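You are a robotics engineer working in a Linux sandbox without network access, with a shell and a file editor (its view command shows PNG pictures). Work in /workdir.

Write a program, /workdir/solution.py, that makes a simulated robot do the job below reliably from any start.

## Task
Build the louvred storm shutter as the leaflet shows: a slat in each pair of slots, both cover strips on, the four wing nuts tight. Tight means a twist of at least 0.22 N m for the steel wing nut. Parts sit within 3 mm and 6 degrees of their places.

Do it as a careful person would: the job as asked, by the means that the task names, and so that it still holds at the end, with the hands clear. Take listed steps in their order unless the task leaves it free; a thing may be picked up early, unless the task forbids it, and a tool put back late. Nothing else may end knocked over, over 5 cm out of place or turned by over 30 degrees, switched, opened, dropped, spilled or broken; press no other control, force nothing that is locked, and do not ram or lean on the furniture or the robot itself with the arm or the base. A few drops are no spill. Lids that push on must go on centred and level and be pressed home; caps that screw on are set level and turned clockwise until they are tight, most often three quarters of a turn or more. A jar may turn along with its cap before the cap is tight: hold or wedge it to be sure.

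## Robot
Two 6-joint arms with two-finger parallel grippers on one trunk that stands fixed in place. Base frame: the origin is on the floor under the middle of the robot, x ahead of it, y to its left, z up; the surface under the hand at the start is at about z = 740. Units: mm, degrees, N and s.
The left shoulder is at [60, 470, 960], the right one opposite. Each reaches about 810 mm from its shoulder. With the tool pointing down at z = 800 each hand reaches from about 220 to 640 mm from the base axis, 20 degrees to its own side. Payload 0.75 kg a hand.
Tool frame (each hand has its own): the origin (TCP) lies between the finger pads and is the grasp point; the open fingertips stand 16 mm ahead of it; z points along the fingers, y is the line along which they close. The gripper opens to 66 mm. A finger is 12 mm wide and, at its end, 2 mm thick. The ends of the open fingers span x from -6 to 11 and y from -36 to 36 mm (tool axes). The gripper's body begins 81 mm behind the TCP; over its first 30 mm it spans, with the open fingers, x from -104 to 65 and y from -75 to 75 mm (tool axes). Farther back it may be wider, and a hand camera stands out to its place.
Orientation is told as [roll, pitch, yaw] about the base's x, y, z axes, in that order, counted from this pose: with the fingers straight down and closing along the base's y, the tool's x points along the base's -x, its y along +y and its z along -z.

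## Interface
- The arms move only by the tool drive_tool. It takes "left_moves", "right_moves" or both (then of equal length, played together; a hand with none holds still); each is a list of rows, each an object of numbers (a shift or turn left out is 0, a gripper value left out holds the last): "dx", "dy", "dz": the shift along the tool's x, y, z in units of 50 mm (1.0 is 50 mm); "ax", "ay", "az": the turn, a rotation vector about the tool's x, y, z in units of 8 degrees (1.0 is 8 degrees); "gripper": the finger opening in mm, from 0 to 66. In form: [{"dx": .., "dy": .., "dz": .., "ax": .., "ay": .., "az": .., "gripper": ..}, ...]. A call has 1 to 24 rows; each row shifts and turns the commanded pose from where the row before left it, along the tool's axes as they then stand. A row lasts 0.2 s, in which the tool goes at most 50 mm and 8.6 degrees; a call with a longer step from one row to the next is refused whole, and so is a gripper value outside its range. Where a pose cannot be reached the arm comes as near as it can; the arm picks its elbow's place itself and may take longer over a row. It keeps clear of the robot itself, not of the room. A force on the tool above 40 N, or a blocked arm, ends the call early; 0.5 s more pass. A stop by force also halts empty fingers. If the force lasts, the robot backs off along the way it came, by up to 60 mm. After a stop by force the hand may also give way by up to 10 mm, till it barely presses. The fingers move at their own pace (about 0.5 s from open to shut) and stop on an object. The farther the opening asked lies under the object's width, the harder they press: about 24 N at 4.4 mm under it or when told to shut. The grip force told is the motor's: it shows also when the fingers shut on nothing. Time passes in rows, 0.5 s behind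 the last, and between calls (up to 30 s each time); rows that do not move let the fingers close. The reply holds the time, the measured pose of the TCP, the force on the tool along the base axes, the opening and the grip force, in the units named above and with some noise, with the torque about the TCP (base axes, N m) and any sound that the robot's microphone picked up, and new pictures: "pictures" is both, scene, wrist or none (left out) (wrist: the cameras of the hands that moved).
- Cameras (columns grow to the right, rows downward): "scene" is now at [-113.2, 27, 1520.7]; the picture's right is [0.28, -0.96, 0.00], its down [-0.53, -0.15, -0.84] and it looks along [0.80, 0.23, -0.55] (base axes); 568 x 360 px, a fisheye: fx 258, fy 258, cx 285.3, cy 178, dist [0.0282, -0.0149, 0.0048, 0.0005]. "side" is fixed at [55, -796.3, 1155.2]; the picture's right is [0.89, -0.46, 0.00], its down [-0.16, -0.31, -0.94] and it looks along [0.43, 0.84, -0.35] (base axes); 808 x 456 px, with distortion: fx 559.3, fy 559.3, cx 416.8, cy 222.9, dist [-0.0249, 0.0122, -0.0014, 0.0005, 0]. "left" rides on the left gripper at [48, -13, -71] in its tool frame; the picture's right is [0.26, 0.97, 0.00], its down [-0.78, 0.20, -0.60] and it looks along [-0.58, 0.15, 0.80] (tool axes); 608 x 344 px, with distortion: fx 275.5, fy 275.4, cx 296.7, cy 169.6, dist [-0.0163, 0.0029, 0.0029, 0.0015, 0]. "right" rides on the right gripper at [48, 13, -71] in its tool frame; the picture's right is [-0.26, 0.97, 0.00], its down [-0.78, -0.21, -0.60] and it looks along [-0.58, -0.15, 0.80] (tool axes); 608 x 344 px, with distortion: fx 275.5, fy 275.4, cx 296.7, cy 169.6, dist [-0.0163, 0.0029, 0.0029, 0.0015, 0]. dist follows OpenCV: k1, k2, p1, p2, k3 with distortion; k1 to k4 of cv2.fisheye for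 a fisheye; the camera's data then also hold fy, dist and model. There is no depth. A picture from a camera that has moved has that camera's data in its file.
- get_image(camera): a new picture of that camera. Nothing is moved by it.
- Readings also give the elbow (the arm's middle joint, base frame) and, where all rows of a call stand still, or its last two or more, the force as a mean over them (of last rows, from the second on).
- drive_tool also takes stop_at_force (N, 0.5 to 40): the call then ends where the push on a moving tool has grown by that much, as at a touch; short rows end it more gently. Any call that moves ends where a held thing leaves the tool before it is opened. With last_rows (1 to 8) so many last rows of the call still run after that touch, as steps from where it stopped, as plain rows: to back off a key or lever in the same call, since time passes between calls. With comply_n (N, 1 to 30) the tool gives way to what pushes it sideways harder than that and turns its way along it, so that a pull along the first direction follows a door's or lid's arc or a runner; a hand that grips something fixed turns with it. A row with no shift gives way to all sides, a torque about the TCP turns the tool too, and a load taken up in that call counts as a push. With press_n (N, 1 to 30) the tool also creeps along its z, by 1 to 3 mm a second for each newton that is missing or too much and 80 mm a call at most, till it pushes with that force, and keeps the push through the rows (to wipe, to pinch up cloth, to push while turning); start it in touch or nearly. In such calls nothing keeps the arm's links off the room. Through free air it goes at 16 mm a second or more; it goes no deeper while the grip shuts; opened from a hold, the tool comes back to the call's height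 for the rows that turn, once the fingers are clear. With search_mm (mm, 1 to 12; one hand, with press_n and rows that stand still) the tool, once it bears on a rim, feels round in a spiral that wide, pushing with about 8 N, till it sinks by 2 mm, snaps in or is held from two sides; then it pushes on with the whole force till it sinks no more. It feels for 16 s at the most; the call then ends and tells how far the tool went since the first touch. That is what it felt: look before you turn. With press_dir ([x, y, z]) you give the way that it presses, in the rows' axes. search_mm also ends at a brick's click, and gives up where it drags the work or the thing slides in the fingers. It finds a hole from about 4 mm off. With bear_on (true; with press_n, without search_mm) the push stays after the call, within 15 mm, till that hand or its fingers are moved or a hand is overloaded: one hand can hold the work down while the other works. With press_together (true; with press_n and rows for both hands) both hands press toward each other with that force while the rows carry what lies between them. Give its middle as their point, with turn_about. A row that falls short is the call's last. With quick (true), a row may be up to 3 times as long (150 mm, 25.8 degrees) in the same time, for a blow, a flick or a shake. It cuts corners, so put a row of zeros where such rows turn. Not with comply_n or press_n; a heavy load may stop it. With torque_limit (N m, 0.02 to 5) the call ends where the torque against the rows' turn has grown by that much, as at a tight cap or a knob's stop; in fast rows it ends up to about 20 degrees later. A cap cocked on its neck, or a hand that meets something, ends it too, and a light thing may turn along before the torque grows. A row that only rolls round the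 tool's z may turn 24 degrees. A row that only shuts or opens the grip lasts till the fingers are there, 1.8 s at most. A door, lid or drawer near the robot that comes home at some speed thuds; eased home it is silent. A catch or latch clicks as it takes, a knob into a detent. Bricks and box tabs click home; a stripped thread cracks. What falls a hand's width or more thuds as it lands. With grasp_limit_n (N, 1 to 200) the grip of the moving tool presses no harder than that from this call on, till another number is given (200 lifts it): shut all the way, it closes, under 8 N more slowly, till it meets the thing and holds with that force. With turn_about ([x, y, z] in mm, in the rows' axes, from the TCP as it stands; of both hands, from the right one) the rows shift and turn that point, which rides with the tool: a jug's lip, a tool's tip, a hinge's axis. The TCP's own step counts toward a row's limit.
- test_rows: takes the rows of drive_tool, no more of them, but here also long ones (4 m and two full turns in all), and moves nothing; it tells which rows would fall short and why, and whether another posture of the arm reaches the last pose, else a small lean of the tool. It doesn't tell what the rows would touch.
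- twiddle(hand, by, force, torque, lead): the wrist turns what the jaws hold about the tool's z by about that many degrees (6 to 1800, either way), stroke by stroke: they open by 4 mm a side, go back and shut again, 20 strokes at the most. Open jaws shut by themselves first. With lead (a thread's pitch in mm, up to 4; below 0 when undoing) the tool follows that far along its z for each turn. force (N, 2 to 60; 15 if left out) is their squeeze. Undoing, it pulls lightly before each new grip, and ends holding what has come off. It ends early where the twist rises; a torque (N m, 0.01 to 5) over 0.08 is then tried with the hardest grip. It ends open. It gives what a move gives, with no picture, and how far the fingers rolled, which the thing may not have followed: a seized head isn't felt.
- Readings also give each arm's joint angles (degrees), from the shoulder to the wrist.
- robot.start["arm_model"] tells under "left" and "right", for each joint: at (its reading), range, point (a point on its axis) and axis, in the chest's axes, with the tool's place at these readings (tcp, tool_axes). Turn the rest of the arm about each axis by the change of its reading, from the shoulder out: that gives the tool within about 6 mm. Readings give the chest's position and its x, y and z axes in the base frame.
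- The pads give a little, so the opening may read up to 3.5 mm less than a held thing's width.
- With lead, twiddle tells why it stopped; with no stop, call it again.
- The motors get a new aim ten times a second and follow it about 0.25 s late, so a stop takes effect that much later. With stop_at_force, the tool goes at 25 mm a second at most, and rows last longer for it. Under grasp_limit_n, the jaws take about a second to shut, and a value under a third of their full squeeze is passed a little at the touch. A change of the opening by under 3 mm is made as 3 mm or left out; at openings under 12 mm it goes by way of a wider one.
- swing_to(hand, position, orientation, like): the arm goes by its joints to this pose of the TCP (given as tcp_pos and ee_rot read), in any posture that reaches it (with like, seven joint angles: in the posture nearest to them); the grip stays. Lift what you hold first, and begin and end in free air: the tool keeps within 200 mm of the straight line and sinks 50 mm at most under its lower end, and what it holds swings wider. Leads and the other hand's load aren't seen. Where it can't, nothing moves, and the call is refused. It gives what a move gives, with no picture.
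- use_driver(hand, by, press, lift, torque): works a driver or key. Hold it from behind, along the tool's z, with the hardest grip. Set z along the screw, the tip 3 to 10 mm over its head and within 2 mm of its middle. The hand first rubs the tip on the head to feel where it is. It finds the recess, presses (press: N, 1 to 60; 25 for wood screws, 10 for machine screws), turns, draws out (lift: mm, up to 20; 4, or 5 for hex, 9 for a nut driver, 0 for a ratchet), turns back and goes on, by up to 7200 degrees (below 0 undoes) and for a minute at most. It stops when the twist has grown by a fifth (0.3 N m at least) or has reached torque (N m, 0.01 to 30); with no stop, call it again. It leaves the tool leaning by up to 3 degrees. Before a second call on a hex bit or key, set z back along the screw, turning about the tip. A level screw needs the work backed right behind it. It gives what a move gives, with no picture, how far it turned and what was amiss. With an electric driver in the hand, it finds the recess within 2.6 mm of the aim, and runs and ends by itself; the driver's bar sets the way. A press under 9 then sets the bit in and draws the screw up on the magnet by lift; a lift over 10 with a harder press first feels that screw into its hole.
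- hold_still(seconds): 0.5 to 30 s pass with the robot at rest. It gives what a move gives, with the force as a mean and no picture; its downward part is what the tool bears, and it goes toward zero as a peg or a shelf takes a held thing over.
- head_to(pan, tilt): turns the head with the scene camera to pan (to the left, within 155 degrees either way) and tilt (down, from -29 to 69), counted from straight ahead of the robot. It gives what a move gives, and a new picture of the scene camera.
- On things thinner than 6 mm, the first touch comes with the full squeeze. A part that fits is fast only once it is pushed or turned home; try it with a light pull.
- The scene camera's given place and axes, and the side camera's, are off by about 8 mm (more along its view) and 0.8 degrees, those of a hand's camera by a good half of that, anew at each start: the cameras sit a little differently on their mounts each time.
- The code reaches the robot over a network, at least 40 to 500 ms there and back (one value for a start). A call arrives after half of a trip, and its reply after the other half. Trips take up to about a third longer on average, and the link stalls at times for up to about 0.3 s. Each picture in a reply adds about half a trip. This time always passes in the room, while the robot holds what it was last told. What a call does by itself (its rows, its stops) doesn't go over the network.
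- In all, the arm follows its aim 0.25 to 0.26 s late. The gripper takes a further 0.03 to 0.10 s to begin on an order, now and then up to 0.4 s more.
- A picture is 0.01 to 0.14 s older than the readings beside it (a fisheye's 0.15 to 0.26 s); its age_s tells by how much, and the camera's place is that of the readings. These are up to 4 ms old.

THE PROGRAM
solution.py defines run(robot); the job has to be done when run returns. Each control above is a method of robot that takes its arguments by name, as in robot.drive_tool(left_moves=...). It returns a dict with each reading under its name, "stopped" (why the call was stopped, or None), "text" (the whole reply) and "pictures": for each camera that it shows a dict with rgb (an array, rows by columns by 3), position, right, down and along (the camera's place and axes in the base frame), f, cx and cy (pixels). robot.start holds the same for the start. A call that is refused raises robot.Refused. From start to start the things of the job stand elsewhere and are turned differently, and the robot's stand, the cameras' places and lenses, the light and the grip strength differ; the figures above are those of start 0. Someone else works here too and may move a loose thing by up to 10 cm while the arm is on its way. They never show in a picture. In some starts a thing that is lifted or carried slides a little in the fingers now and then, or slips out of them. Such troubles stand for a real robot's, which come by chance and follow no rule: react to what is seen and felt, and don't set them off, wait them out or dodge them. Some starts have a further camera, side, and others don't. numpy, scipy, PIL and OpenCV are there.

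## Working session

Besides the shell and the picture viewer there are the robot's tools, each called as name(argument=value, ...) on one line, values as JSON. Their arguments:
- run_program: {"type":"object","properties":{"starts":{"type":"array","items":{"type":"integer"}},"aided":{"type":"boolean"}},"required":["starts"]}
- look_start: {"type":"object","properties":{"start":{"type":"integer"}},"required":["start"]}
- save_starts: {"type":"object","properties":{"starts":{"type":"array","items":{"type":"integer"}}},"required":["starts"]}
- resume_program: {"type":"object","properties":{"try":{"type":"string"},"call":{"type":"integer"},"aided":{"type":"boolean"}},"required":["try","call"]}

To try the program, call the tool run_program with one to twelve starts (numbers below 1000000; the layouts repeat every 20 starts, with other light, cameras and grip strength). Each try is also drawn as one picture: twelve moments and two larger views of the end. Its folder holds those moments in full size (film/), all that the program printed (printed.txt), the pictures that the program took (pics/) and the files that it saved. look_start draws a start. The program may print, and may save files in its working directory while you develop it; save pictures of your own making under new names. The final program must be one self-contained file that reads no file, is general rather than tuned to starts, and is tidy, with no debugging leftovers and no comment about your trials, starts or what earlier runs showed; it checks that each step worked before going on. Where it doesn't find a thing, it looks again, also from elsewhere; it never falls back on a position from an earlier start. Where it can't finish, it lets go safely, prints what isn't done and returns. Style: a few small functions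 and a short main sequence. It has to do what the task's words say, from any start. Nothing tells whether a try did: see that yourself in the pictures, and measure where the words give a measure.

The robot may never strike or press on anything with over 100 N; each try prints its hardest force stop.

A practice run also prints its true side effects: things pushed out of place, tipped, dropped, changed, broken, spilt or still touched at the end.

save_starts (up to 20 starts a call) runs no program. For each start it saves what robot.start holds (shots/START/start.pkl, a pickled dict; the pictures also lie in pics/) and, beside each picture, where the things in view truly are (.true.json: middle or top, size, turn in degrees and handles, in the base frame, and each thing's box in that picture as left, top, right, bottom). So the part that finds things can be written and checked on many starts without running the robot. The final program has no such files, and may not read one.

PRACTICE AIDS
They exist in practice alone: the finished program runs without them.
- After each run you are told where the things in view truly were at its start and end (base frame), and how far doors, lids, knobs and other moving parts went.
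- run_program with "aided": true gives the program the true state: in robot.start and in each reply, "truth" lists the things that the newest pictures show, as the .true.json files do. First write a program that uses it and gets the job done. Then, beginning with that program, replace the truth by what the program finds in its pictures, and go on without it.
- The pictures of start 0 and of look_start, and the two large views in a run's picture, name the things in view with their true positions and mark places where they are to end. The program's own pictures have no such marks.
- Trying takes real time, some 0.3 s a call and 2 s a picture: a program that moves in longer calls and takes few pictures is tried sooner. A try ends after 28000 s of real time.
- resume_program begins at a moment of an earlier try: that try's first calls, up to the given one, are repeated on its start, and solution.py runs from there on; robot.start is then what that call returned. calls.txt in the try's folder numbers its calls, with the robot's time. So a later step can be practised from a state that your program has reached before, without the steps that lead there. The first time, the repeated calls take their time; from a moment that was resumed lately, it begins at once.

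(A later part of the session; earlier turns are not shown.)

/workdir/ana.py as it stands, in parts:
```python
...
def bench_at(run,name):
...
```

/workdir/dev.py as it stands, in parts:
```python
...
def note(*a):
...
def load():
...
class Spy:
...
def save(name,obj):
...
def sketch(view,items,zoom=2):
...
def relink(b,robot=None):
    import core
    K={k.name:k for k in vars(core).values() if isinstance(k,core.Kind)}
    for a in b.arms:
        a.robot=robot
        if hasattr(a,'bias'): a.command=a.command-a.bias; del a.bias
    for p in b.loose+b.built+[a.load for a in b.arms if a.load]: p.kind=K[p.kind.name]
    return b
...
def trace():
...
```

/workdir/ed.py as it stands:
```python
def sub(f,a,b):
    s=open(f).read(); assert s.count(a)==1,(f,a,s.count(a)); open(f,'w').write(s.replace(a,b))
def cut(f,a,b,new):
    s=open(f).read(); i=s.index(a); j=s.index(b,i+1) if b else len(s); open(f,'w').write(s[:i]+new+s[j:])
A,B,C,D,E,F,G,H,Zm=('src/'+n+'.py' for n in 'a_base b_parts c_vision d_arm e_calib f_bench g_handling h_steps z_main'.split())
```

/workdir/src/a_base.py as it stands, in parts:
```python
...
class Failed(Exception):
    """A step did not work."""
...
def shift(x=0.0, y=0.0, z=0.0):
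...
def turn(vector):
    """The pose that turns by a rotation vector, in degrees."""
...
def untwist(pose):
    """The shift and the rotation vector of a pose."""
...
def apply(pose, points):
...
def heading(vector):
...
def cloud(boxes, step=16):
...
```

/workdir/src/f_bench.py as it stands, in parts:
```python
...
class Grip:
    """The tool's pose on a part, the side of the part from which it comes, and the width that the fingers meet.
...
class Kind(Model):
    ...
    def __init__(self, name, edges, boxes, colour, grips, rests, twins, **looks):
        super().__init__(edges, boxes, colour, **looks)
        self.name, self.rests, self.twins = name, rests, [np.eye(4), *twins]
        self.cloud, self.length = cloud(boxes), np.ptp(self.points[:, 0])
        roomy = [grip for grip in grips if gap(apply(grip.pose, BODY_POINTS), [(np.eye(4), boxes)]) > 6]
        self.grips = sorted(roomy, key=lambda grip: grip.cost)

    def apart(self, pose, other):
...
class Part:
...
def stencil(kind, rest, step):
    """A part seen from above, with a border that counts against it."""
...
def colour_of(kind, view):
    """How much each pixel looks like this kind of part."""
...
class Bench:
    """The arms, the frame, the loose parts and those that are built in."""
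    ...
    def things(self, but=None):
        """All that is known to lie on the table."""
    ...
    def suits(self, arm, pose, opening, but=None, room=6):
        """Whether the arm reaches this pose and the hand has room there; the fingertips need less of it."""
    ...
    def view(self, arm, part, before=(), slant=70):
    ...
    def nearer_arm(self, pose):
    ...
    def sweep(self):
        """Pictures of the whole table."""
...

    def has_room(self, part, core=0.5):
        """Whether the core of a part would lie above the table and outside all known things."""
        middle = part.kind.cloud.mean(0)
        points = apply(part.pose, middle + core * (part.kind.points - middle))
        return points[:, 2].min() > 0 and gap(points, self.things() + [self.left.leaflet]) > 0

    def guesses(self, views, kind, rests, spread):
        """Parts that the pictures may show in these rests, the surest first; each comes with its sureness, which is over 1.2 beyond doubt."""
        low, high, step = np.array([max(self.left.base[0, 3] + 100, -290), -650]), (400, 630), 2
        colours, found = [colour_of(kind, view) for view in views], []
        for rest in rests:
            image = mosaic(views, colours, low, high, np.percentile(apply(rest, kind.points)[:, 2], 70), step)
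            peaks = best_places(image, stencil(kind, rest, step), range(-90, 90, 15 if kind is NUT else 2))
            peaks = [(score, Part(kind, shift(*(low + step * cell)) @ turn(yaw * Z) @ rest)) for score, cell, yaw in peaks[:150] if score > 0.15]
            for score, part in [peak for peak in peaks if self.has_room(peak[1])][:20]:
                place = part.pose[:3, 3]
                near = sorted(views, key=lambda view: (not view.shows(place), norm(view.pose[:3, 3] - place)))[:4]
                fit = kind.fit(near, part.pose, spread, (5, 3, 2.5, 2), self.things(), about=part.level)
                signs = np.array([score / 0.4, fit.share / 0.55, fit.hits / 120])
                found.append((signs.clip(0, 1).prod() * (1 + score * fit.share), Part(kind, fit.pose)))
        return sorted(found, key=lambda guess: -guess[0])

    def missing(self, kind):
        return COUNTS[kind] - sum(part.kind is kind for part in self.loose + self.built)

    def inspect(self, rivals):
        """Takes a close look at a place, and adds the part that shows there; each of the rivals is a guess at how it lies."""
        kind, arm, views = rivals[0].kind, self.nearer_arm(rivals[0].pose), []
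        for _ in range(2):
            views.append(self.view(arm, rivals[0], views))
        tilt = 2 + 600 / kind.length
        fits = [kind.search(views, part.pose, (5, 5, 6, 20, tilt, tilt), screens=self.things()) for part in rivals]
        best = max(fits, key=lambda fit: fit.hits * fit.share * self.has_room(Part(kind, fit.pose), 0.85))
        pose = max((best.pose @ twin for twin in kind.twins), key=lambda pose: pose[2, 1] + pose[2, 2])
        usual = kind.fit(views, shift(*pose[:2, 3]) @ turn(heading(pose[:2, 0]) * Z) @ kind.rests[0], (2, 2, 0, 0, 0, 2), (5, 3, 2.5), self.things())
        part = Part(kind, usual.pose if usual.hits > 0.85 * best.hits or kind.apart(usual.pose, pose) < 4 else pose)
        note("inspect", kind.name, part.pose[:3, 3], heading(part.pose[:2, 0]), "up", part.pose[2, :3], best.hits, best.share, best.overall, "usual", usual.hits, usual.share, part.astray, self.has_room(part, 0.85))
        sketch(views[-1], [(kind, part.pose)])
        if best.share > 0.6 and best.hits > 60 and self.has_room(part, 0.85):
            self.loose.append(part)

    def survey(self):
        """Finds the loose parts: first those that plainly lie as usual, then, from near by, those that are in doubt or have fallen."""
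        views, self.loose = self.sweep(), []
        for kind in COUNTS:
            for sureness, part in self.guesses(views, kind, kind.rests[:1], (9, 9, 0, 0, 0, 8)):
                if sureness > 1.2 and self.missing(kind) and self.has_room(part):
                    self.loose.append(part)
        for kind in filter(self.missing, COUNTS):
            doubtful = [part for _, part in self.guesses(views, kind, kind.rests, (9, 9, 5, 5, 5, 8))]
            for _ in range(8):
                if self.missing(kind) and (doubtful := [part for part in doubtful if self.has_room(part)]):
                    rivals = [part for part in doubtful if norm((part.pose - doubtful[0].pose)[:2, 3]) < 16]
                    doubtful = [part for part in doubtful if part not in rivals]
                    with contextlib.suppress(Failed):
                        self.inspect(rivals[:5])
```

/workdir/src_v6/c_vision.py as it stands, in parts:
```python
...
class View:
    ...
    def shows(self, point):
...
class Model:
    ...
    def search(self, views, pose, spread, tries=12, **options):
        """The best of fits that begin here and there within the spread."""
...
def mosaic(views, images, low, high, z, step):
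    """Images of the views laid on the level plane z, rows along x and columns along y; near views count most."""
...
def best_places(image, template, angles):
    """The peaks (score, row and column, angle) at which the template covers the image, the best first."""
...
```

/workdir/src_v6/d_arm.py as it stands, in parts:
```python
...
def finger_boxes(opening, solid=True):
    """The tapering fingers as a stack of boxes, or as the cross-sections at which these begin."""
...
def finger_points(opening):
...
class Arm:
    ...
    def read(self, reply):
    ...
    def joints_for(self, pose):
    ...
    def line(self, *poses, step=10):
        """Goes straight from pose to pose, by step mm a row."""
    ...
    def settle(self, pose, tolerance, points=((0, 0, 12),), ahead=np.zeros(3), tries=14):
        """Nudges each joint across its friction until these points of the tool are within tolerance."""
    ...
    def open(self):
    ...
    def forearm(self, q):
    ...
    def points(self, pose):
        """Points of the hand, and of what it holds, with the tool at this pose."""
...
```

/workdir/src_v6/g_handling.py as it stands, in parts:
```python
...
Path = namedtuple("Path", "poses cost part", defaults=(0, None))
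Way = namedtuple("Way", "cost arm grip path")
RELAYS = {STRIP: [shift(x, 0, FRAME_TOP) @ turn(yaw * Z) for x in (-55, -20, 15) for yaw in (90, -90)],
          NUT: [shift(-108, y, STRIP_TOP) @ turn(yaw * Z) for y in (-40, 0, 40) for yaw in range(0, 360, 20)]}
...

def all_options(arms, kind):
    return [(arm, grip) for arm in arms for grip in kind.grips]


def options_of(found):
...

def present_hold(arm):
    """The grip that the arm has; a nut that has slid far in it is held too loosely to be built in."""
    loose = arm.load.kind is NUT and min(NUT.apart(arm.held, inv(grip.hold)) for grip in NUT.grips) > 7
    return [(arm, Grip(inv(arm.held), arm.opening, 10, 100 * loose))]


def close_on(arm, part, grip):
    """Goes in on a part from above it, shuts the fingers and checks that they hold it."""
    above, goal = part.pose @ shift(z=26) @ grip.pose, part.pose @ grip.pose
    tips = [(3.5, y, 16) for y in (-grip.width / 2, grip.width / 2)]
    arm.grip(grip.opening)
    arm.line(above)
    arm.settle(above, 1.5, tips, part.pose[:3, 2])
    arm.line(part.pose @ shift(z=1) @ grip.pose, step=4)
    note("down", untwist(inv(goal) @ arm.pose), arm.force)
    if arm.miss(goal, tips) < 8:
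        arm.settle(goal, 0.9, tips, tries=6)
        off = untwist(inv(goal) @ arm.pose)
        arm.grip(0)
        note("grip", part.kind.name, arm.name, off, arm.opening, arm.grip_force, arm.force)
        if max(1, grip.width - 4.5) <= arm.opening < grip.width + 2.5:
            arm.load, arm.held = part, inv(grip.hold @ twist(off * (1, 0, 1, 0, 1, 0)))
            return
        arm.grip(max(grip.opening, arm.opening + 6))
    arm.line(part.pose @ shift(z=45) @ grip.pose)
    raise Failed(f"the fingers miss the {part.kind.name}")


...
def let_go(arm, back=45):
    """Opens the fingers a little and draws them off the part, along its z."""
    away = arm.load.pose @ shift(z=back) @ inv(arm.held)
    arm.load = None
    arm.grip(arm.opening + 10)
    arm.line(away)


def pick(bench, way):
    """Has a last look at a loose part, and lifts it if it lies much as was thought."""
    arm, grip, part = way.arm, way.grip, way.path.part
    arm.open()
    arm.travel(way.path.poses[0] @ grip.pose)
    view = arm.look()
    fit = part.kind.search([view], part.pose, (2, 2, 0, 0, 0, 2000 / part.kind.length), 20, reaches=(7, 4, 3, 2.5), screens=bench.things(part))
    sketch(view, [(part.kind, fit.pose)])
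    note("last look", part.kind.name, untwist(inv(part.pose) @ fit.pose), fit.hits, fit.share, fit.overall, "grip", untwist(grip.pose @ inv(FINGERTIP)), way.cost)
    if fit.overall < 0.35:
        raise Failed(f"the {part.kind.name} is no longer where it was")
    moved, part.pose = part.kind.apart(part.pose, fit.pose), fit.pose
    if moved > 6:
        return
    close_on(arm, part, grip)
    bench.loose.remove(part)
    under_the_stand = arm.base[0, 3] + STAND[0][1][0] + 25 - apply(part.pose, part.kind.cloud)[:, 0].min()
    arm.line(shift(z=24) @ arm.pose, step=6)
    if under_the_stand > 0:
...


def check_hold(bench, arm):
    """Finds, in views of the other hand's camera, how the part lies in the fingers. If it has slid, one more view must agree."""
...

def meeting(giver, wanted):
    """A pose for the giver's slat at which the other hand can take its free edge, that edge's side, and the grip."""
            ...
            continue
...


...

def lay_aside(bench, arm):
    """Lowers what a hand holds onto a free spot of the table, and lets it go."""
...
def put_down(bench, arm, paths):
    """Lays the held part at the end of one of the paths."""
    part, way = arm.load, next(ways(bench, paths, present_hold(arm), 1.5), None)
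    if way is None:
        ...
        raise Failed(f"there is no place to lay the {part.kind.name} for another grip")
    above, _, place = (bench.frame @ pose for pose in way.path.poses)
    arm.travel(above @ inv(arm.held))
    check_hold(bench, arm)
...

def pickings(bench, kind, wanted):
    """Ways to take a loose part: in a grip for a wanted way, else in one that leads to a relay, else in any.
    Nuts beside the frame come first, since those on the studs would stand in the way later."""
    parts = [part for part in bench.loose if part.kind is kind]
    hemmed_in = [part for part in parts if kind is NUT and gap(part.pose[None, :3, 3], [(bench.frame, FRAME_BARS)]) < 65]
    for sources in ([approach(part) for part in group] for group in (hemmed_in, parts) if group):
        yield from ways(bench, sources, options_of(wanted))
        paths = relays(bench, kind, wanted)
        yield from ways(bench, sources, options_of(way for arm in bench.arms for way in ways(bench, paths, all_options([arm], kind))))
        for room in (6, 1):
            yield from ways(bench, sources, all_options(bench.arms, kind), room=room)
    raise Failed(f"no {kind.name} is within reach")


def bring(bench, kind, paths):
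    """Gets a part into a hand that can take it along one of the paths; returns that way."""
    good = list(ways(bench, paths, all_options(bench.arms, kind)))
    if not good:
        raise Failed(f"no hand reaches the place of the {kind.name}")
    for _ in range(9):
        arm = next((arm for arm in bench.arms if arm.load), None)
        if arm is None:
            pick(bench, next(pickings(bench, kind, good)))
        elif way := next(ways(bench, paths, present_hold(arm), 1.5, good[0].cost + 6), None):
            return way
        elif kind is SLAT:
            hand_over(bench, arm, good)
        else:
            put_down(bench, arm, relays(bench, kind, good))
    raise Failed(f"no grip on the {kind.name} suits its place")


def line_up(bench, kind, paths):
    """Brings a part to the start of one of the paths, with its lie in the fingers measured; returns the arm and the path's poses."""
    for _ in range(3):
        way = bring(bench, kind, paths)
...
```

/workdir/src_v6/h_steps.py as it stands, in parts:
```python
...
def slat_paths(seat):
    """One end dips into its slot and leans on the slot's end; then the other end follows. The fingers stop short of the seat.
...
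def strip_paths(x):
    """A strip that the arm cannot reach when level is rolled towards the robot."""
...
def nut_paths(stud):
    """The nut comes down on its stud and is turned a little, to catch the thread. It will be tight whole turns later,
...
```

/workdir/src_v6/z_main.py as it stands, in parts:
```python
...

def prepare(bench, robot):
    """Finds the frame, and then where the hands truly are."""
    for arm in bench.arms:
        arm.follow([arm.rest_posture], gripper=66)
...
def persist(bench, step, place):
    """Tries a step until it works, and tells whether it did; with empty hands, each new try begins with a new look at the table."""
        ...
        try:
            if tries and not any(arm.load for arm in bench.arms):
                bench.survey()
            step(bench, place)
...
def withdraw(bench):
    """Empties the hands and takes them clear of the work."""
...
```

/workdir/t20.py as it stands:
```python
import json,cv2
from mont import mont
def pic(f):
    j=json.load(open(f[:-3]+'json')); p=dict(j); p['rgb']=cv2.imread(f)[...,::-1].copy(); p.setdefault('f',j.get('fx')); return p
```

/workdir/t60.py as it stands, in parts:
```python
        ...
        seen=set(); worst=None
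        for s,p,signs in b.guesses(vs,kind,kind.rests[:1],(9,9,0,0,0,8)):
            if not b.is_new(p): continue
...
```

```bash
cd /workdir && cat > e3.py <<'E'
from ed import *
cut(F,'    def has_room(self','    def guesses(','''    def has_room(self, part):
        """Whether the core of a part would lie above the table and outside all known things."""
        core = apply(part.pose, part.kind.core)
        return core[:, 2].min() > 0 and gap(core, self.things() + [self.left.leaflet]) > 0

''')
s=open(F).read().replace(', 0.85)',')'); open(F,'w').write(s)
sub(F,'''        self.cloud, self.length = cloud(boxes), np.ptp(self.points[:, 0])
''','''        self.cloud, self.length = cloud(boxes), np.ptp(self.points[:, 0])
        self.core = self.points.clip(self.points.min(0) + 3.4, self.points.max(0) - 3.4)
''')
sub('t60.py','s,p,signs in','s,p in'); s=open('t60.py').read().replace('{signs}','').replace('is_new','has_room').replace('y<12','y<(30 if key=="nut" else 12)'); open('t60.py','w').write(s)
E
python e3.py; export OMP_NUM_THREADS=1 OPENBLAS_NUM_THREADS=1; (python t60.py 034 > o1.txt 2>&1 &  python t60.py 035 > o2.txt 2>&1; wait); cat o1.txt o2.txt | grep -v '^$' | grep -B1 '^ ' | grep -v '^--'
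(python t59.py 035_start53:1  035_start54:1 035_start59:0 034_start35:0 034_start22:0 035_start46:0 > o1.txt 2>&1 &  python t59.py 034_start34:0 034_start34:4 034_start38:0 035_start58:0 034_start39:1 > o2.txt 2>&1; wait); cat o1.txt o2.txt
```

```text
runs/034_start22
  none for 1 louvre
runs/034_start26
  weak nut 0.72  [ 259. -361.] d0.8
runs/034_start34
  weak nut 0.66  [ 276. -364.] d1.8
runs/034_start35
  weak louvre 0.97  [-68. 468.] d1.1
  weak louvre 0.86  [-87. 362.] d0.4
  weak louvre 0.69  [-73. 442.] d1.5
runs/034_start38
  weak louvre 0.96  [-61. 419.] d1.7
  weak louvre 0.78  [-72. 313.] d2.0
  weak louvre 0.51  [-68. 339.] d1.0
  weak louvre 0.22  [-70. 369.] d5.1
  weak strip 1.14  [ -21. -234.] d3.1
runs/035_start43
  FALSE louvre 0.98  [-261.  144.] d228.6 y82
  FALSE louvre 0.98  [-241.  245.] d173.6 y82
  FALSE louvre 0.96  [-261.  295.] d193.9 y82
runs/035_start46
  weak nut 0.59  [ 259. -363.] d2.6
runs/035_start54
  weak nut 0.75  [ 275. -363.] d1.1
runs/035_start58
  weak louvre 1.10  [-72. 315.] d2.5
  weak louvre 1.06  [-73. 288.] d1.0
runs/035_start59
  weak nut 1.06  [  57. -422.] d1.3
== 035_start53:1 built 6
inspect slat [-71.8  359.21  24.79] 21.67 up [0. 1. 0.] 265 0.69 0.79 usual 44 0.15 True True
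  missing [0, 0, 0] 16s
== 035_start54:1 built 8
inspect cover strip [ 19.36 -13.9   43.91] -91.33 up [0.   0.01 1.  ] 589 0.91 0.96 usual 13 0.04 True True
inspect wing nut [ 276.18 -363.98   -0.  ] -130.54 up [0. 0. 1.] 78 0.85 0.88 usual 77 0.84 False True
  missing [0, 0, 0] 19s
== 035_start59:0 built 0
inspect wing nut [  56.63 -422.      0.  ] -86.78 up [-0.  0.  1.] 96 0.6 0.61 usual 94 0.53 False True
inspect wing nut [-116.39  385.8    71.13] -150.05 up [-0.02  1.   -0.01] 54 0.56 0.64 usual 31 0.31 True True
inspect wing nut [ 71.15 193.35  53.12] -4.15 up [-0.21  0.12  0.97] 57 0.63 0.66 usual 13 0.15 True True
inspect wing nut [  89.71 -492.65   37.37] -22.98 up [-0.34  0.11  0.93] 91 0.49 0.51 usual 42 0.2 True True
inspect wing nut [104.67 117.59  57.62] -169.53 up [0.47 0.83 0.3 ] 49 0.56 0.58 usual 5 0.2 True True
inspect wing nut [-182.37 -487.55   30.13] 108.85 up [0.4  0.03 0.92] 117 0.64 0.67 usual 63 0.47 True True
  missing [0, 0, 0] 19s
  errors [ 1.  1.  2.  1.  2.  1.  1.  2.  0.  0.  0.  1.  1. 10.]
== 034_start35:0 built 0
inspect slat [-85.57 361.7   32.  ] -10.91 up [-0.  0.  1.] 216 0.86 0.96 usual 216 0.86 False True
inspect slat [-61.04 458.08  45.06] -10.71 up [0.   0.94 0.35] 168 0.54 0.54 usual 66 0.2 True True
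inspect slat [-79.09 442.71  32.  ] 169.04 up [-0.  0.  1.] 241 0.7 0.99 usual 213 0.6 False True
inspect slat [219.25 166.18  57.31] 92.16 up [-0.04  0.87  0.48] 208 0.2 0.6 usual 25 0.04 True True
inspect slat [-102.06  261.87   52.74] 177.83 up [0.13 0.99 0.03] 157 0.5 0.53 usual 43 0.14 True False
inspect slat [214.17  92.03  45.79] -84.47 up [-0.02  0.56  0.83] 296 0.31 0.61 usual 166 0.07 True True
inspect slat [-159.18  362.57   62.94] -100.24 up [0.13 0.99 0.01] 121 0.38 0.45 usual 49 0.16 True False
inspect slat [237.89  56.3   45.53] 87.1 up [-0.14  0.89  0.43] 282 0.36 0.59 usual 73 0.14 True False
  missing [1, 0, 0] 18s
  errors [1. 2. 2. 1. 1. 2. 1. 1. 2. 1. 0. 1. 7.]
== 034_start22:0 built 0
inspect slat [-36.08 272.14  -8.05] -11.5 up [-0.    0.95  0.33] 204 0.64 0.65 usual 47 0.08 True False
inspect slat [226.1  179.36  59.96] 86.67 up [0.03 0.73 0.68] 238 0.53 0.72 usual 17 0.03 True True
inspect slat [-39.78 412.58  61.58] -11.49 up [0.01 0.87 0.5 ] 229 0.25 0.61 usual 40 0.0 True False
inspect slat [-56.62 322.97  32.  ] -11.16 up [-0.  0.  1.] 232 0.93 1.0 usual 216 0.93 False True
  missing [0, 0, 0] 14s
  errors [2. 1. 2. 2. 1. 2. 2. 1. 2. 2. 1. 1. 1. 2.]
== 035_start46:0 built 0
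inspect wing nut [ 252.03 -363.04   10.29] 88.63 up [ 0.01  0.93 -0.37] 73 0.82 0.87 usual 40 0.39 True True
  missing [0, 0, 0] 13s
  errors [1. 1. 1. 1. 2. 1. 1. 0. 2. 2. 2. 3. 2. 8.]
== 034_start34:0 built 0
inspect wing nut [  96.89 -197.18   40.76] 178.78 up [0.01 0.09 1.  ] 95 0.49 0.53 usual 25 0.29 True True
inspect wing nut [ 277.16 -365.04   -0.  ] -149.32 up [-0.  0.  1.] 63 0.7 0.72 usual 56 0.61 False True
  missing [0, 0, 0] 15s
  errors [1. 0. 1. 1. 1. 1. 1. 1. 2. 3. 2. 3. 4. 4.]
== 034_start34:4 built 11
inspect wing nut [ -45.06 -408.45   42.07] -176.31 up [0.55 0.81 0.21] 71 0.41 0.44 usual 50 0.28 True True
inspect wing nut [ 277.32 -366.44   -0.  ] -144.22 up [0. 0. 1.] 71 0.72 0.76 usual 53 0.5 False True
inspect wing nut [ 223.37 -364.96   55.05] -143.78 up [0.2  0.38 0.9 ] 69 0.76 0.78 usual 0 0.0 True True
inspect wing nut [ 385.43 -254.14   53.08] 81.39 up [-0.03  0.98 -0.19] 51 0.69 0.7 usual 0 0.0 True True
inspect wing nut [ 105.05 -187.54   44.63] 33.15 up [0.09 0.99 0.05] 61 0.41 0.45 usual 16 0.12 True True
inspect wing nut [ -59.15 -415.18   -0.  ] -26.26 up [-0.  0.  1.] 65 0.31 0.39 usual 56 0.33 False True
inspect wing nut [-72.09 172.28  59.5 ] -81.46 up [-0.25  0.96  0.1 ] 69 0.33 0.4 usual 4 0.08 True True
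inspect wing nut [397.29 493.07  58.29] -113.42 up [0.54 0.26 0.8 ] 39 0.39 0.4 usual 4 0.03 True True
  missing [0, 0, 1] 18s
== 034_start38:0 built 0
inspect slat [-70.24 321.74  31.57] -8.84 up [0.07 0.18 0.98] 183 0.68 0.88 usual 118 0.54 True True
inspect slat [-66.88 365.8   32.  ] 175.04 up [-0. -0.  1.] 177 0.76 0.92 usual 178 0.74 False True
inspect slat [-70.2  340.16  34.82] -4.68 up [0. 0. 1.] 221 0.64 0.94 usual 132 0.54 True True
inspect slat [-149.14  278.23   69.32] 84.7 up [-0.14  0.99  0.02] 142 0.37 0.47 usual 49 0.22 True False
inspect slat [-83.97 217.58  74.18] -177.81 up [0.12 0.17 0.98] 215 0.48 0.65 usual 74 0.24 True True
inspect slat [181.83 168.2   33.32] 104.87 up [0.01 0.81 0.58] 240 0.43 0.65 usual 121 0.3 True False
inspect slat [-149.19  279.64   69.16] 85.31 up [0.03 1.   0.01] 102 0.55 0.56 usual 34 0.25 True True
inspect slat [-143.87  334.5    56.8 ] 84.87 up [-0.03  1.    0.01] 140 0.38 0.43 usual 50 0.18 True False
inspect cover strip [ -21.04 -233.78   -0.  ] 0.49 up [0. 0. 1.] 220 0.19 0.81 usual 226 0.69 False True
inspect cover strip [ -21.08 -233.78   -0.  ] 0.49 up [0. 0. 1.] 220 0.19 0.8 usual 226 0.69 False True
inspect cover strip [  -0.33 -233.7     0.  ] -179.49 up [0. 0. 1.] 188 0.36 0.38 usual 384 0.23 False True
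inspect cover strip [  22.55 -468.44   -0.  ] 0.64 up [ 0. -0.  1.] 333 0.83 0.85 usual 445 0.89 False False
  missing [1, 1, 0] 27s
  errors [2. 2. 2. 2. 4. 2. 3. 2. 2. 9. 2. 2.]
== 035_start58:0 built 0
inspect slat [-73.02 289.03  32.  ] -4.81 up [0. 0. 1.] 248 0.79 0.96 usual 188 0.71 False True
inspect slat [-70.65 315.43  32.  ] -4.6 up [-0.  0.  1.] 210 0.91 0.98 usual 146 0.68 False True
  missing [0, 0, 0] 13s
  errors [2. 2. 3. 3. 2. 2. 1. 2. 1. 1. 2. 2. 2. 3.]
== 034_start39:1 built 9
inspect cover strip [-106.81    1.15   43.61] -90.15 up [-0.01  0.02  1.  ] 465 0.93 0.93 usual 7 0.0 True True
  missing [0, 0, 0] 10s
```

```bash
cd /workdir && cat > e4.py <<'E'
from ed import *
cut(F,'    def has_room(self','    def missing(','''    def could_lie(self, part):
        """Whether a part would lie outside all known things, and either low or on one of them."""
        core = apply(part.pose, part.kind.core)
        low, room = core[:, 2].min(), gap(core, self.things())
        return min(low, room) > 0 and (low < 30 or room < 12) and gap(core, [self.left.leaflet]) > 0

    def guesses(self, views, kind, rests):
        """Parts that the pictures may show in these rests, the surest first; each comes with its sureness, which is over 1.2 beyond doubt."""
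        low, high, step = np.array([max(self.left.base[0, 3] + 100, -290), -650]), (400, 630), 2
        colours, found = [colour_of(kind, view) for view in views], []
        for rest in rests:
            image = mosaic(views, colours, low, high, np.percentile(apply(rest, kind.points)[:, 2], 70), step)
            peaks = best_places(image, stencil(kind, rest, step), range(-90, 90, 15 if kind is NUT else 2))
            peaks = [(score, Part(kind, shift(*(low + step * cell)) @ turn(yaw * Z) @ rest)) for score, cell, yaw in peaks[:150] if score > 0.15]
            for score, part in [peak for peak in peaks if self.could_lie(peak[1])][:20]:
                place, tumble = part.pose[:3, 3], 4 * part.astray
                near = sorted(views, key=lambda view: (not view.shows(place), norm(view.pose[:3, 3] - place)))[:4]
                fit = kind.fit(near, part.pose, (9, 9, tumble, tumble, tumble, 8), (5, 3, 2.5, 2), self.things(), about=part.level)
                signs = np.array([score / 0.4, fit.share / 0.55, fit.hits / 120])
                found.append((signs.clip(0, 1).prod() * (1 + score * fit.share), Part(kind, fit.pose)))
        return sorted(found, key=lambda guess: -guess[0])

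''')
cut(F,'    def inspect(self',None,'''    def inspect(self, rivals):
        """Takes a close look at a place, and adds the part that shows there; each of the rivals is a guess at how it lies."""
        kind, arm, views, found = rivals[0].kind, self.nearer_arm(rivals[0].pose), [], []
        for _ in range(2):
            views.append(self.view(arm, rivals[0], views))
        usual, tilt = shift(*rivals[0].pose[:2, 3]) @ turn(heading(rivals[0].pose[:2, 0]) * Z) @ kind.rests[0], 2 + 600 / kind.length
        for pose, spread in [(usual, (4, 4, 0, 0, 0, tilt)), *((part.pose, (5, 5, 6, 20, tilt, tilt)) for part in rivals)]:
            fit = kind.search(views, pose, spread, 16, screens=self.things())
            part = Part(kind, max((fit.pose @ twin for twin in kind.twins), key=lambda pose: pose[2, 1] + pose[2, 2]))
            note("  rival", kind.name, part.pose[:3, 3], heading(part.pose[:2, 0]), "up", part.pose[2, :3], fit.hits, fit.share, fit.overall, part.astray, self.could_lie(part))
            if fit.share > 0.55 and fit.hits > 80 and self.could_lie(part):
                found.append((fit.hits * (fit.share + 1) * (1.2 if pose is usual else 1), part))
        if found:
            self.loose.append(max(found, key=lambda item: item[0])[1])
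        note("inspect", kind.name, rivals[0].pose[:3, 3], bool(found), self.loose[-1].pose[:3, 3] if found else None)
        sketch(views[0], [(kind, self.loose[-1].pose if found else rivals[0].pose)])
        sketch(views[1], [(kind, part.pose) for part in self.loose[-1:] * bool(found) + rivals])

    def survey(self):
        """Finds the loose parts: first those that plainly lie as usual, then, from near by, those that are in doubt or have fallen."""
        views, self.loose = self.sweep(), []
        for kind in filter(self.missing, COUNTS):
            for sureness, part in self.guesses(views, kind, kind.rests[:1]):
                if sureness > 1.2 and self.missing(kind) and self.could_lie(part):
                    self.loose.append(part)
        for kind in filter(self.missing, COUNTS):
            doubtful = [part for _, part in self.guesses(views, kind, kind.rests)]
            for _ in range(8):
                if self.missing(kind) and (doubtful := [part for part in doubtful if self.could_lie(part)]):
                    rivals = [part for part in doubtful if norm((part.pose - doubtful[0].pose)[:2, 3]) < 16]
                    doubtful = [part for part in doubtful if part not in rivals]
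                    with contextlib.suppress(Failed):
                        self.inspect(rivals[:5])
''')
sub('t60.py',",(9,9,0,0,0,8)",""); s=open('t60.py').read().replace('has_room','could_lie'); open('t60.py','w').write(s)

# ---- handling
cut(G,'RELAYS =','def all_options','''RELAYS = {STRIP: [(shift(x, 0, FRAME_TOP) @ turn(yaw * Z), 0) for x in (-55, -20, 15) for yaw in (90, -90)],
          NUT: [(shift(x, y, z) @ turn(yaw * Z), cost) for x, z, cost in ((-175, 0, 0), (-108, STRIP_TOP, 8)) for y in (-40, 0, 40) for yaw in range(0, 360, 20)]}


def approach(part, height=60):
    return Path([part.pose @ shift(*part.up * back) for back in (height, 15, 0)], 0, part)


def ways(bench, paths, options, margin=3, limit=np.inf, room=6):
    """The easier ways in which these options, each an arm and a grip, can follow a path; the easiest comes first.
    After a failed try the costs get a whim of chance, so that the next try differs."""
    found = []
    for path in paths:
        for arm, grip in options:
            if grip.side is (path.part.up if path.part else Z) and arm.slack(path.poses[-1] @ grip.pose) > margin:
                postures = np.array([arm.joints_for(pose @ grip.pose) for pose in path.poses])
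                slack = min((postures - LOWEST).min(), (HIGHEST - postures).min())
                if slack > margin and np.ptp(postures, axis=0).max() < 90:
                    found.append(Way(path.cost + grip.cost + 12 / slack + RANDOM.uniform(0, bench.whim), arm, grip, path))
    for way in sorted(found, key=lambda way: way.cost):
        if way.cost < limit and all(bench.suits(way.arm, pose @ way.grip.pose, way.grip.opening, way.path.part, room) for pose in way.path.poses):
            limit = min(limit, way.cost + 4)
            yield way


''')
cut(G,'def present_hold','def close_on','''def present_hold(arm):
    """The grip that the arm has; a nut is built in only if it is held firmly by a wing."""
    loose = arm.load.kind is NUT and (arm.opening > 8 or min(NUT.apart(arm.held, inv(grip.hold)) for grip in NUT.grips) > 7)
    return Grip(inv(arm.held), arm.opening, 10, 100 * loose)


''')
s=open(G).read().replace('present_hold(arm), 1','[(arm, present_hold(arm))], 1'); open(G,'w').write(s)
sub(G,'''    """Goes in on a part from above it, shuts the fingers and checks that they hold it."""
    above, goal = part.pose @ shift(z=26) @ grip.pose, part.pose @ grip.pose
''','''    """Goes in on a part, shuts the fingers and checks that they hold it."""
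    clear, above, near, goal = (part.pose @ shift(*grip.side * back) @ grip.pose for back in (45, 26, 1, 0))
''')
sub(G,"arm.settle(above, 1.5, tips, part.pose[:3, 2])\n    arm.line(part.pose @ shift(z=1) @ grip.pose, step=4)","arm.settle(above, 1.5, tips, part.pose[:3, :3] @ grip.side)\n    arm.line(near, step=4)")
sub(G,"arm.line(part.pose @ shift(z=45) @ grip.pose)","arm.line(clear)")
sub(G,'''    """Opens the fingers a little and draws them off the part, along its z."""
    away = arm.load.pose @ shift(z=back) @ inv(arm.held)
''','''    """Opens the fingers a little and draws them off the part, the way they came."""
    away = arm.load.pose @ shift(*present_hold(arm).side * back) @ inv(arm.held)
''')
sub(G,"screens=bench.things(part))\n    sketch","screens=bench.things(part), about=part.level)\n    sketch")
cut(G,'def meeting(','def lay_aside','''def takings(giver, wanted):
    """The grips in which the other hand has room to take the giver's part, those for wanted ways first;
    each comes with a cost, a twin of the part, and the posture that the taker is to go on to."""
    taker, kind, found = giver.other, giver.load.kind, []
    hand = [(inv(giver.held), HAND_BODY + finger_boxes(giver.opening) + finger_boxes(giver.opening + 10))]
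    plans = [(way.cost, way.grip, taker.joints_for(way.path.poses[0] @ way.grip.pose)) for way in wanted if way.arm is taker]
    plans += [(grip.cost + 20, grip, taker.rest_posture) for grip in kind.grips if grip.side is Z]
    for (cost, grip, then), twin in itertools.product(plans, kind.twins[:3]):
        tools = [twin @ shift(z=back) @ grip.pose for back in (0, 25, 55)]
        if all(gap(apply(tool, BODY_POINTS), hand) > 25 and gap(apply(tool, finger_points(round(grip.opening))), hand) > 4 for tool in tools):
            found.append((cost, twin, grip, then))
    return found


def meeting(giver, wanted):
    """A pose for the giver's part at which the other hand can take it, the twin of the part that it takes, and its grip."""
    taker, plans, found = giver.other, takings(giver, wanted), []
    middle, retreat = (giver.base[:3, 3] + taker.base[:3, 3]) / 2, shift(*present_hold(giver).side * 65)
    for trial in range(24000 * bool(plans)):
        place, (roll, pitch, yaw) = RANDOM.uniform((220, -90, -50), (360, 90, 60)), RANDOM.uniform((-60, -70, -90), (60, 70, 90))
        tool = shift(*(middle + place)) @ turn(yaw * Z) @ turn(pitch * Y) @ turn((roll - 60 * giver.side) * X) @ turn(trial * 180 * Z) @ DOWN
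        pose, (cost, twin, grip, then) = tool @ giver.held, plans[RANDOM.integers(min(len(plans), 8 + trial // 300))]
        theirs = [pose @ twin @ shift(z=back) @ grip.pose for back in (0, 55)]
        if giver.slack(tool) > 6 and (slack := min(giver.slack(tool), giver.slack(pose @ retreat @ inv(giver.held)), *map(taker.slack, theirs))) > 6:
            points = np.r_[giver.points(tool), taker.points(theirs[0])]
            if (points[:, 2].min() > CRUISE + 5 and gap(points, [giver.leaflet, (giver.base, STAND), (taker.base, STAND)]) > 35
                    and gap(taker.points(theirs[0]), [(giver.forearm(giver.joints_for(tool)), [FOREARM_BOX])]) > 25):
                travel = abs(giver.joints_for(tool) - giver.q).max() + abs(taker.joints_for(theirs[0]) - then).max()
                found.append((cost + 30 / slack + travel / 40, pose, twin, grip))
        if len(found) > 40:
            break
    return min(found, key=lambda item: item[0])[1:] if found else None


def hand_over(bench, giver, wanted):
    """Passes a part to the other hand, in a grip for one of the wanted ways if that hand has any."""
    taker, part, plan = giver.other, giver.load, meeting(giver, wanted)
    if plan is None:
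        lay_aside(bench, giver)
        raise Failed("the hands find no place to meet")
    pose, twin, grip = plan
    note("meet", giver.joints_for(pose @ inv(giver.held)).round(), taker.joints_for(pose @ twin @ grip.pose).round(), untwist(grip.pose @ inv(FINGERTIP)).round())
    giver.travel(pose @ inv(giver.held))
    giver.settle(pose @ inv(giver.held), 4)
    check_hold(bench, giver)
    taker.travel(part.pose @ twin @ shift(z=55) @ grip.pose)
    close_on(taker, Part(part.kind, part.pose @ twin), grip)
    let_go(giver, 65)


def relays(bench, kind, wanted):
    """The paths to free places from which a part can be taken in a grip for one of the wanted ways."""
    others = [(part.pose, part.kind.boxes) for part in bench.loose]
    paths = [(approach(Part(kind, pose), 40), cost) for pose, cost in RELAYS.get(kind, []) if gap(apply(pose, kind.cloud), others) > 10]
    return [Path(path.poses, cost + way.cost) for path, cost in paths for way in itertools.islice(ways(bench, [path], options_of(wanted)), 1)]


''')
sub(G,'''    above, _, place = (bench.frame @ pose for pose in way.path.poses)
''','''    above, _, place = way.path.poses
''')
cut(G,'def pickings(','def line_up','''def pickings(bench, kind, wanted):
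    """Ways to take a loose part: in a grip for a wanted way, else in one that leads to a relay, else in any.
    Parts that lie astray come first, and so do nuts beside the frame, since those on the studs would stand in the way later."""
    parts = [part for part in bench.loose if part.kind is kind]
    urgent = [part for part in parts if part.astray or kind is NUT and gap(part.pose[None, :3, 3], [(bench.frame, FRAME_BARS)]) < 65]
    for sources in ([approach(part) for part in group] for group in (urgent, parts) if group):
        yield from ways(bench, sources, options_of(wanted))
        paths = relays(bench, kind, wanted)
        yield from ways(bench, sources, options_of(way for arm in bench.arms for way in ways(bench, paths, all_options([arm], kind))))
        for room in (6, 1):
            yield from ways(bench, sources, all_options(bench.arms, kind), room=room)
    raise Failed(f"no {kind.name} is within reach")


def bring(bench, kind, paths):
    """Gets a part into a hand that can take it along one of the paths; returns that way."""
    tidied = copy.copy(bench)
    tidied.loose = [part for part in bench.loose if not part.astray]
    good = list(ways(tidied, paths, all_options(bench.arms, kind)))
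    if not good:
        raise Failed(f"no hand reaches the place of the {kind.name}")
    for _ in range(9):
        arm = next((arm for arm in bench.arms if arm.load), None)
        if arm is None:
            pick(bench, next(pickings(bench, kind, good)))
        elif way := next(ways(bench, paths, [(arm, present_hold(arm))], 1.5, good[0].cost + 6), None):
            return way
        elif kind is SLAT or present_hold(arm).side is Y:
            hand_over(bench, arm, good)
        else:
            put_down(bench, arm, relays(bench, kind, good))
    raise Failed(f"no grip on the {kind.name} suits its place")


''')
sub(Zm,'''            if tries and not any(arm.load for arm in bench.arms):
''','''            bench.whim = 1.5 * tries
            if (tries or not bench.loose) and not any(arm.load for arm in bench.arms):
''')
sub(Zm,"        prepare(bench, robot)\n        bench.survey()\n","        prepare(bench, robot)\n")
sub('dev.py',"        a.robot=robot\n","        a.robot=robot; b.whim=getattr(b,'whim',0)\n")
E
python e4.py && python lint.py; sed -n '/^def put_down/,/^def pickings/p' src/g_handling.py
```

```text
def put_down(bench, arm, paths):
    """Lays the held part at the end of one of the paths."""
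    part, way = arm.load, next(ways(bench, paths, [(arm, present_hold(arm))], 1.5), None)
    if way is None:
        lay_aside(bench, arm)
        raise Failed(f"there is no place to lay the {part.kind.name} for another grip")
    above, _, place = way.path.poses
    arm.travel(above @ inv(arm.held))
    check_hold(bench, arm)
    steady(arm, place @ shift(z=6), 1.5)
    arm.line(place @ shift(z=-1) @ inv(arm.held), step=3)
    note("laid", untwist(inv(place) @ part.pose), arm.force)
    let_go(arm)
    part.pose[2] = place[2]
    bench.loose.append(part)


def pickings(bench, kind, wanted):Traceback (most recent call last):
  File "/workdir/lint.py", line 2, in <module>
    src=open(sys.argv[1]).read(); top=symtable.symtable(src,'s','exec'); defined={s.get_name() for s in top.get_symbols() if s.is_assigned() or s.is_imported() or s.is_namespace()}
             ~~~~~~~~^^^
IndexError: list index out of range
```

```bash
cd /workdir && cat > e5.py <<'E'
from ed import *
sub(G,'''    taker, kind, found = giver.other, giver.load.kind, []
    hand''','''    taker, kind = giver.other, giver.load.kind
    hand''')
sub(G,'''            found.append((cost, twin, grip, then))
    return found
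''','''            yield cost, twin, grip, then
''')
sub(G,"giver.other, takings(giver, wanted), []","giver.other, list(itertools.islice(takings(giver, wanted), 80)), []")
E
python e5.py; cat > t61.py <<'E'
from ana import *
import time
def show(g): return untwist(g.pose@inv(FINGERTIP)).round()
for run,name,kind,paths in (('035_start53','step3',SLAT,slat_paths(shift(0,-18,23.3)@turn(45*X))),('035_start58','step9',NUT,nut_paths((108,120))),('035_start58','step7',STRIP,strip_paths(108))):
    b=bench_at('runs/'+run,name); good=list(ways(b,paths,all_options(b.arms,kind))); print(run,kind.name,len(good),{w.arm.name for w in good})
    rest=[r for r in kind.rests if r[2,1]>0.7][0]
    for xy,yaw in (((-70,360),20),((-50,-420),100),((60,-330),-30),((-175,0),70),((200,-380),10)):
        p=Part(kind,shift(*xy)@turn(yaw*Z)@rest); b.loose=[p]; t=time.time()
        try: w=next(pickings(b,kind,good))
        except Failed as e: print('  ',xy,e); continue
        a=w.arm; a.load=p; a.held=inv(w.grip.pose); a.opening=w.grip.width; t1=time.time()
        pl=list(itertools.islice(takings(a,good),80)); t2=time.time(); m=meeting(a,good)
        print('  ',xy,a.name,f'{w.cost:.1f}',(w.grip.pose[:3,3]).round(),'plans',len(pl),[round(x[0]) for x in pl[:3]],'meet',m and (show(m[2]),m[2].width,(m[0]@inv(a.held))[:3,2].round(2),(m[0]@m[1]@m[2].pose)[:3,2].round(2)),f'{t1-t:.1f}s {t2-t1:.1f}s {time.time()-t2:.1f}s',flush=True); a.load=None
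b=bench_at('runs/035_start53','step5'); paths=slat_paths(shift(0,-90,23.3)@turn(45*X)); good=list(ways(b,paths,all_options(b.arms,SLAT)))
w=next(pickings(b,SLAT,good)); a=w.arm; a.load=w.path.part; a.held=inv(w.grip.pose); a.opening=6; t=time.time(); m=meeting(a,good); print(a.name,show(m[2]),untwist(m[1]),time.time()-t)
E
export OMP_NUM_THREADS=1 OPENBLAS_NUM_THREADS=1; python t61.py
```

```text
035_start53 slat 156 {'right'}
   (-70, 360) left 20.6 [ 3. 14.  0.] plans 80 [3, 3, 3] meet (array([60.,  0.,  7.,  0.,  0.,  0.]), 7, array([ 0.1 , -0.67, -0.73]), array([ 0.02,  0.74, -0.68])) 0.0s 0.8s 1.0s
   (-50, -420) right 20.8 [-3. 14.  0.] plans 80 [22, 22, 22] meet (array([-60.,   0.,   7.,   0.,  -0., 180.]), 7, array([-0.58,  0.64, -0.5 ]), array([-0.41, -0.76, -0.5 ])) 0.0s 0.7s 0.9s
   (60, -330) right 20.4 [ 3. 14.  0.] plans 80 [22, 22, 22] meet (array([ 60.,   0.,   7.,   0.,  -0., 180.]), 7, array([-0.5 ,  0.65, -0.58]), array([-0.49, -0.76, -0.44])) 0.0s 0.6s 0.8s
   (-175, 0) left 23.6 [-34.  14.   0.] plans 80 [1, 1, 1] meet (array([ 0.,  0.,  8.,  0., 10.,  0.]), 7, array([ 0.59, -0.26, -0.76]), array([-0.5 ,  0.63, -0.6 ])) 0.1s 0.6s 0.8s
   (200, -380) right 22.1 [-26.  14.   0.] plans 80 [22, 22, 22] meet (array([40.,  0.,  7.,  0.,  0.,  0.]), 7, array([-0.64,  0.67, -0.37]), array([-0.51, -0.73, -0.45])) 0.0s 0.6s 0.7s
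035_start58 wing nut 322 {'left'}
   (-70, 360) left 20.5 [ 3. 14.  6.] plans 64 [33, 33, 34] meet (array([ 0.,  0.,  7.,  0.,  0., 90.]), 38, array([-0.16, -0.75, -0.65]), array([-0.29,  0.66, -0.69])) 10.4s 0.9s 1.1s
   (-50, -420) right 20.5 [-3. 14.  6.] plans 64 [33, 33, 34] meet (array([  0.,   0.,   7.,   0.,   0., -90.]), 38, array([-0.45,  0.8 , -0.39]), array([-0.39, -0.57, -0.72])) 9.7s 1.6s 1.8s
   (60, -330) right 20.6 [ 3. 14.  6.] plans 64 [33, 33, 34] meet (array([ -16.,   -0.,    5.,   30.,    4., -161.]), 3.5, array([ 0.51,  0.45, -0.74]), array([-0.4 , -0.71, -0.57])) 9.9s 1.6s 1.8s
   (-175, 0) no wing nut is within reach
   (200, -380) right 20.7 [ 3. 14.  6.] plans 64 [33, 33, 34] meet (array([16.,  0.,  5., -3., 21., 16.]), 3.5, array([ 0.89,  0.05, -0.46]), array([-0.36, -0.76, -0.54])) 9.8s 1.5s 1.7s
035_start58 cover strip 90 {'right', 'left'}
   (-70, 360) left 20.9 [ 3. 18.  6.] plans 80 [4, 4, 4] meet (array([50.,  0.,  4.,  0., 12.,  0.]), 36, array([ 0.94, -0.17, -0.31]), array([-0.15,  0.59, -0.79])) 2.1s 0.6s 1.0s
   (-50, -420) right 20.8 [-3. 18.  6.] plans 80 [5, 5, 5] meet (array([ -25.,    0.,    5.,   51.,   -0., -173.]), 36, array([-0.22,  0.96, -0.16]), array([ 0.43, -0.05, -0.9 ])) 2.1s 0.6s 0.9s
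   (60, -330) right 20.4 [ 3. 18.  6.] plans 80 [5, 5, 5] meet (array([50.,  0.,  5.,  0., 24.,  0.]), 36, array([-0.25,  0.77, -0.58]), array([-0.53, -0.61, -0.59])) 2.4s 0.6s 1.0s
   (-175, 0) left 22.1 [-26.  18.   6.] plans 80 [3, 3, 3] meet (array([ 0.,  0.,  5.,  0., 24.,  0.]), 36, array([-0.32, -0.91, -0.27]), array([-0.06,  0.3 , -0.95])) 2.5s 0.6s 1.0s
   (200, -380) right 20.6 [ 3. 18.  6.] plans 80 [5, 5, 5] meet (array([50.,  0.,  5.,  0., 24.,  0.]), 36, array([-0.34,  0.81, -0.47]), array([ 0.19, -0.43, -0.88])) 2.5s 0.6s 1.1s
left [0. 0. 7. 0. 0. 0.] [  0.   0.   0.   0. 180.   0.] 0.7661006450653076
```

```bash
cd /workdir && cat > e6.py <<'E'
from ed import *
sub(G,"for grip in kind.grips if grip.side is Z]","for grip in kind.grips if grip.side is Z and grip.hold is grip.pose]")
E
python e6.py; cat > drv_drop.py <<'E'
import sys,pickle,traceback; sys.path.insert(0,'/workdir')
import dev; from dev import note,sketch
c=dev.load(); from core import *
def drop(b,arm,rng):
    h=rng.uniform(10,75); arm.line(shift(*rng.normal(0,h/8,2),h)@arm.pose@turn(rng.normal(0,h/15,3)),step=12); k=arm.load.kind.name
    arm.load=None; arm.grip(min(66,arm.opening+14)); note('TESTDROP',k,h)
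def run(robot):
    rng=np.random.default_rng(int(abs(robot.start['left_tcp_pos'][0])*10))
    robot=dev.Spy(robot,0); dev.trace(); s0=c.Bench.survey; n=[0,0]
    def survey(b):
        dev.BENCH[0]=b; dev.save(f'presurvey{n[1]}',b); s0(b); note('found',[sum(p.kind is k for p in b.loose) for k in (SLAT,STRIP,NUT)],[(p.kind.name,p.pose[:3,3].round(),p.pose[2,:3].round(2)) for p in b.loose if p.astray]); dev.save(f'survey{n[1]}',b); n[1]+=1
    c.Bench.survey=survey
    try:
        b=Bench(robot); prepare(b,robot); b.survey()
        for kind in (SLAT,NUT,NUT,STRIP):
            try:
                fresh=[approach(p) for p in b.loose if p.kind is kind]
                w=next(ways(b,fresh,all_options(b.arms,kind))); pick(b,w)
                if w.arm.load: drop(b,w.arm,rng)
            except (Failed,StopIteration) as e: note('FAILED drop',e)
        b.loose=[]; note('RESULT slat',persist(b,fit_slat,SLOTS[0])); dev.save('step0',b)
        def fetch(b,kind):
            for _ in range(3):
                if not any(p.astray and p.kind is kind for p in b.loose) and not any(a.load for a in b.arms): return
                w=bring(b,kind,nut_paths((-108,120)) if kind is NUT else strip_paths(-108)); note('BROUGHT',kind.name,w.arm.name)
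                w.arm.travel(w.path.poses[0]@inv(w.arm.held)); check_hold(b,w.arm); p=w.arm.load; lay_aside(b,w.arm); p.pose[2]=kind.rests[0][2]; b.loose.append(p)
        for i,kind in enumerate((NUT,STRIP)): note('RESULT',kind.name,persist(b,fetch,kind)); dev.save(f'step{i+1}',b)
        withdraw(b)
    except Exception: note(traceback.format_exc()); print('EXCEPTION')
E
cp drv_drop.py solution.py; python build.py /tmp/chk.py && python lint.py /tmp/chk.py
```

```text
1538 lines
unused local __init__ View
unused local moved View
unused local project View
unused local inside View
unused local shows View
unused local outline View
unused local against_table View
unused local brown against_table
unused local __init__ Model
unused local visible Model
unused local insight Model
unused local match Model
unused local fit Model
unused local search Model
unused local normals __init__
unused local sight visible
unused local front finger_boxes
unused local low finger_boxes
unused local high finger_boxes
unused local __init__ Arm
unused local read Arm
unused local take_in Arm
unused local pose_at Arm
unused local joints_for Arm
unused local slack Arm
unused local send Arm
unused local follow Arm
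unused local line Arm
unused local nudge Arm
unused local miss Arm
unused local settle Arm
unused local grip Arm
unused local open Arm
unused local rest Arm
unused local look Arm
unused local forearm Arm
unused local forearm_points Arm
unused local shape Arm
unused local tall_things Arm
unused local room Arm
unused local raised Arm
unused local route Arm
unused local travel Arm
unused local park Arm
unused local sight calibrate
unused local __init__ Grip
unused local __init__ Kind
unused local apart Kind
unused local __init__ Part
unused local up Part
unused local astray Part
unused local level Part
unused local __init__ Bench
unused local suits Bench
unused local viewpoint Bench
unused local follow_frame Bench
unused local nearer_arm Bench
unused local sweep Bench
unused local could_lie Bench
unused local guesses Bench
unused local missing Bench
unused local inspect Bench
unused local survey Bench
unused local taker takings
unused local others relays
unused local at slat_paths
unused local stages slat_paths
unused local flip slat_paths
unused local yaw strip_paths
unused local yaw nut_paths
unused local pose start_nut
unused local foot arc_for
unused local pinch arc_for
unused globals set()
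longest [152, 161, 162, 166, 171]
```

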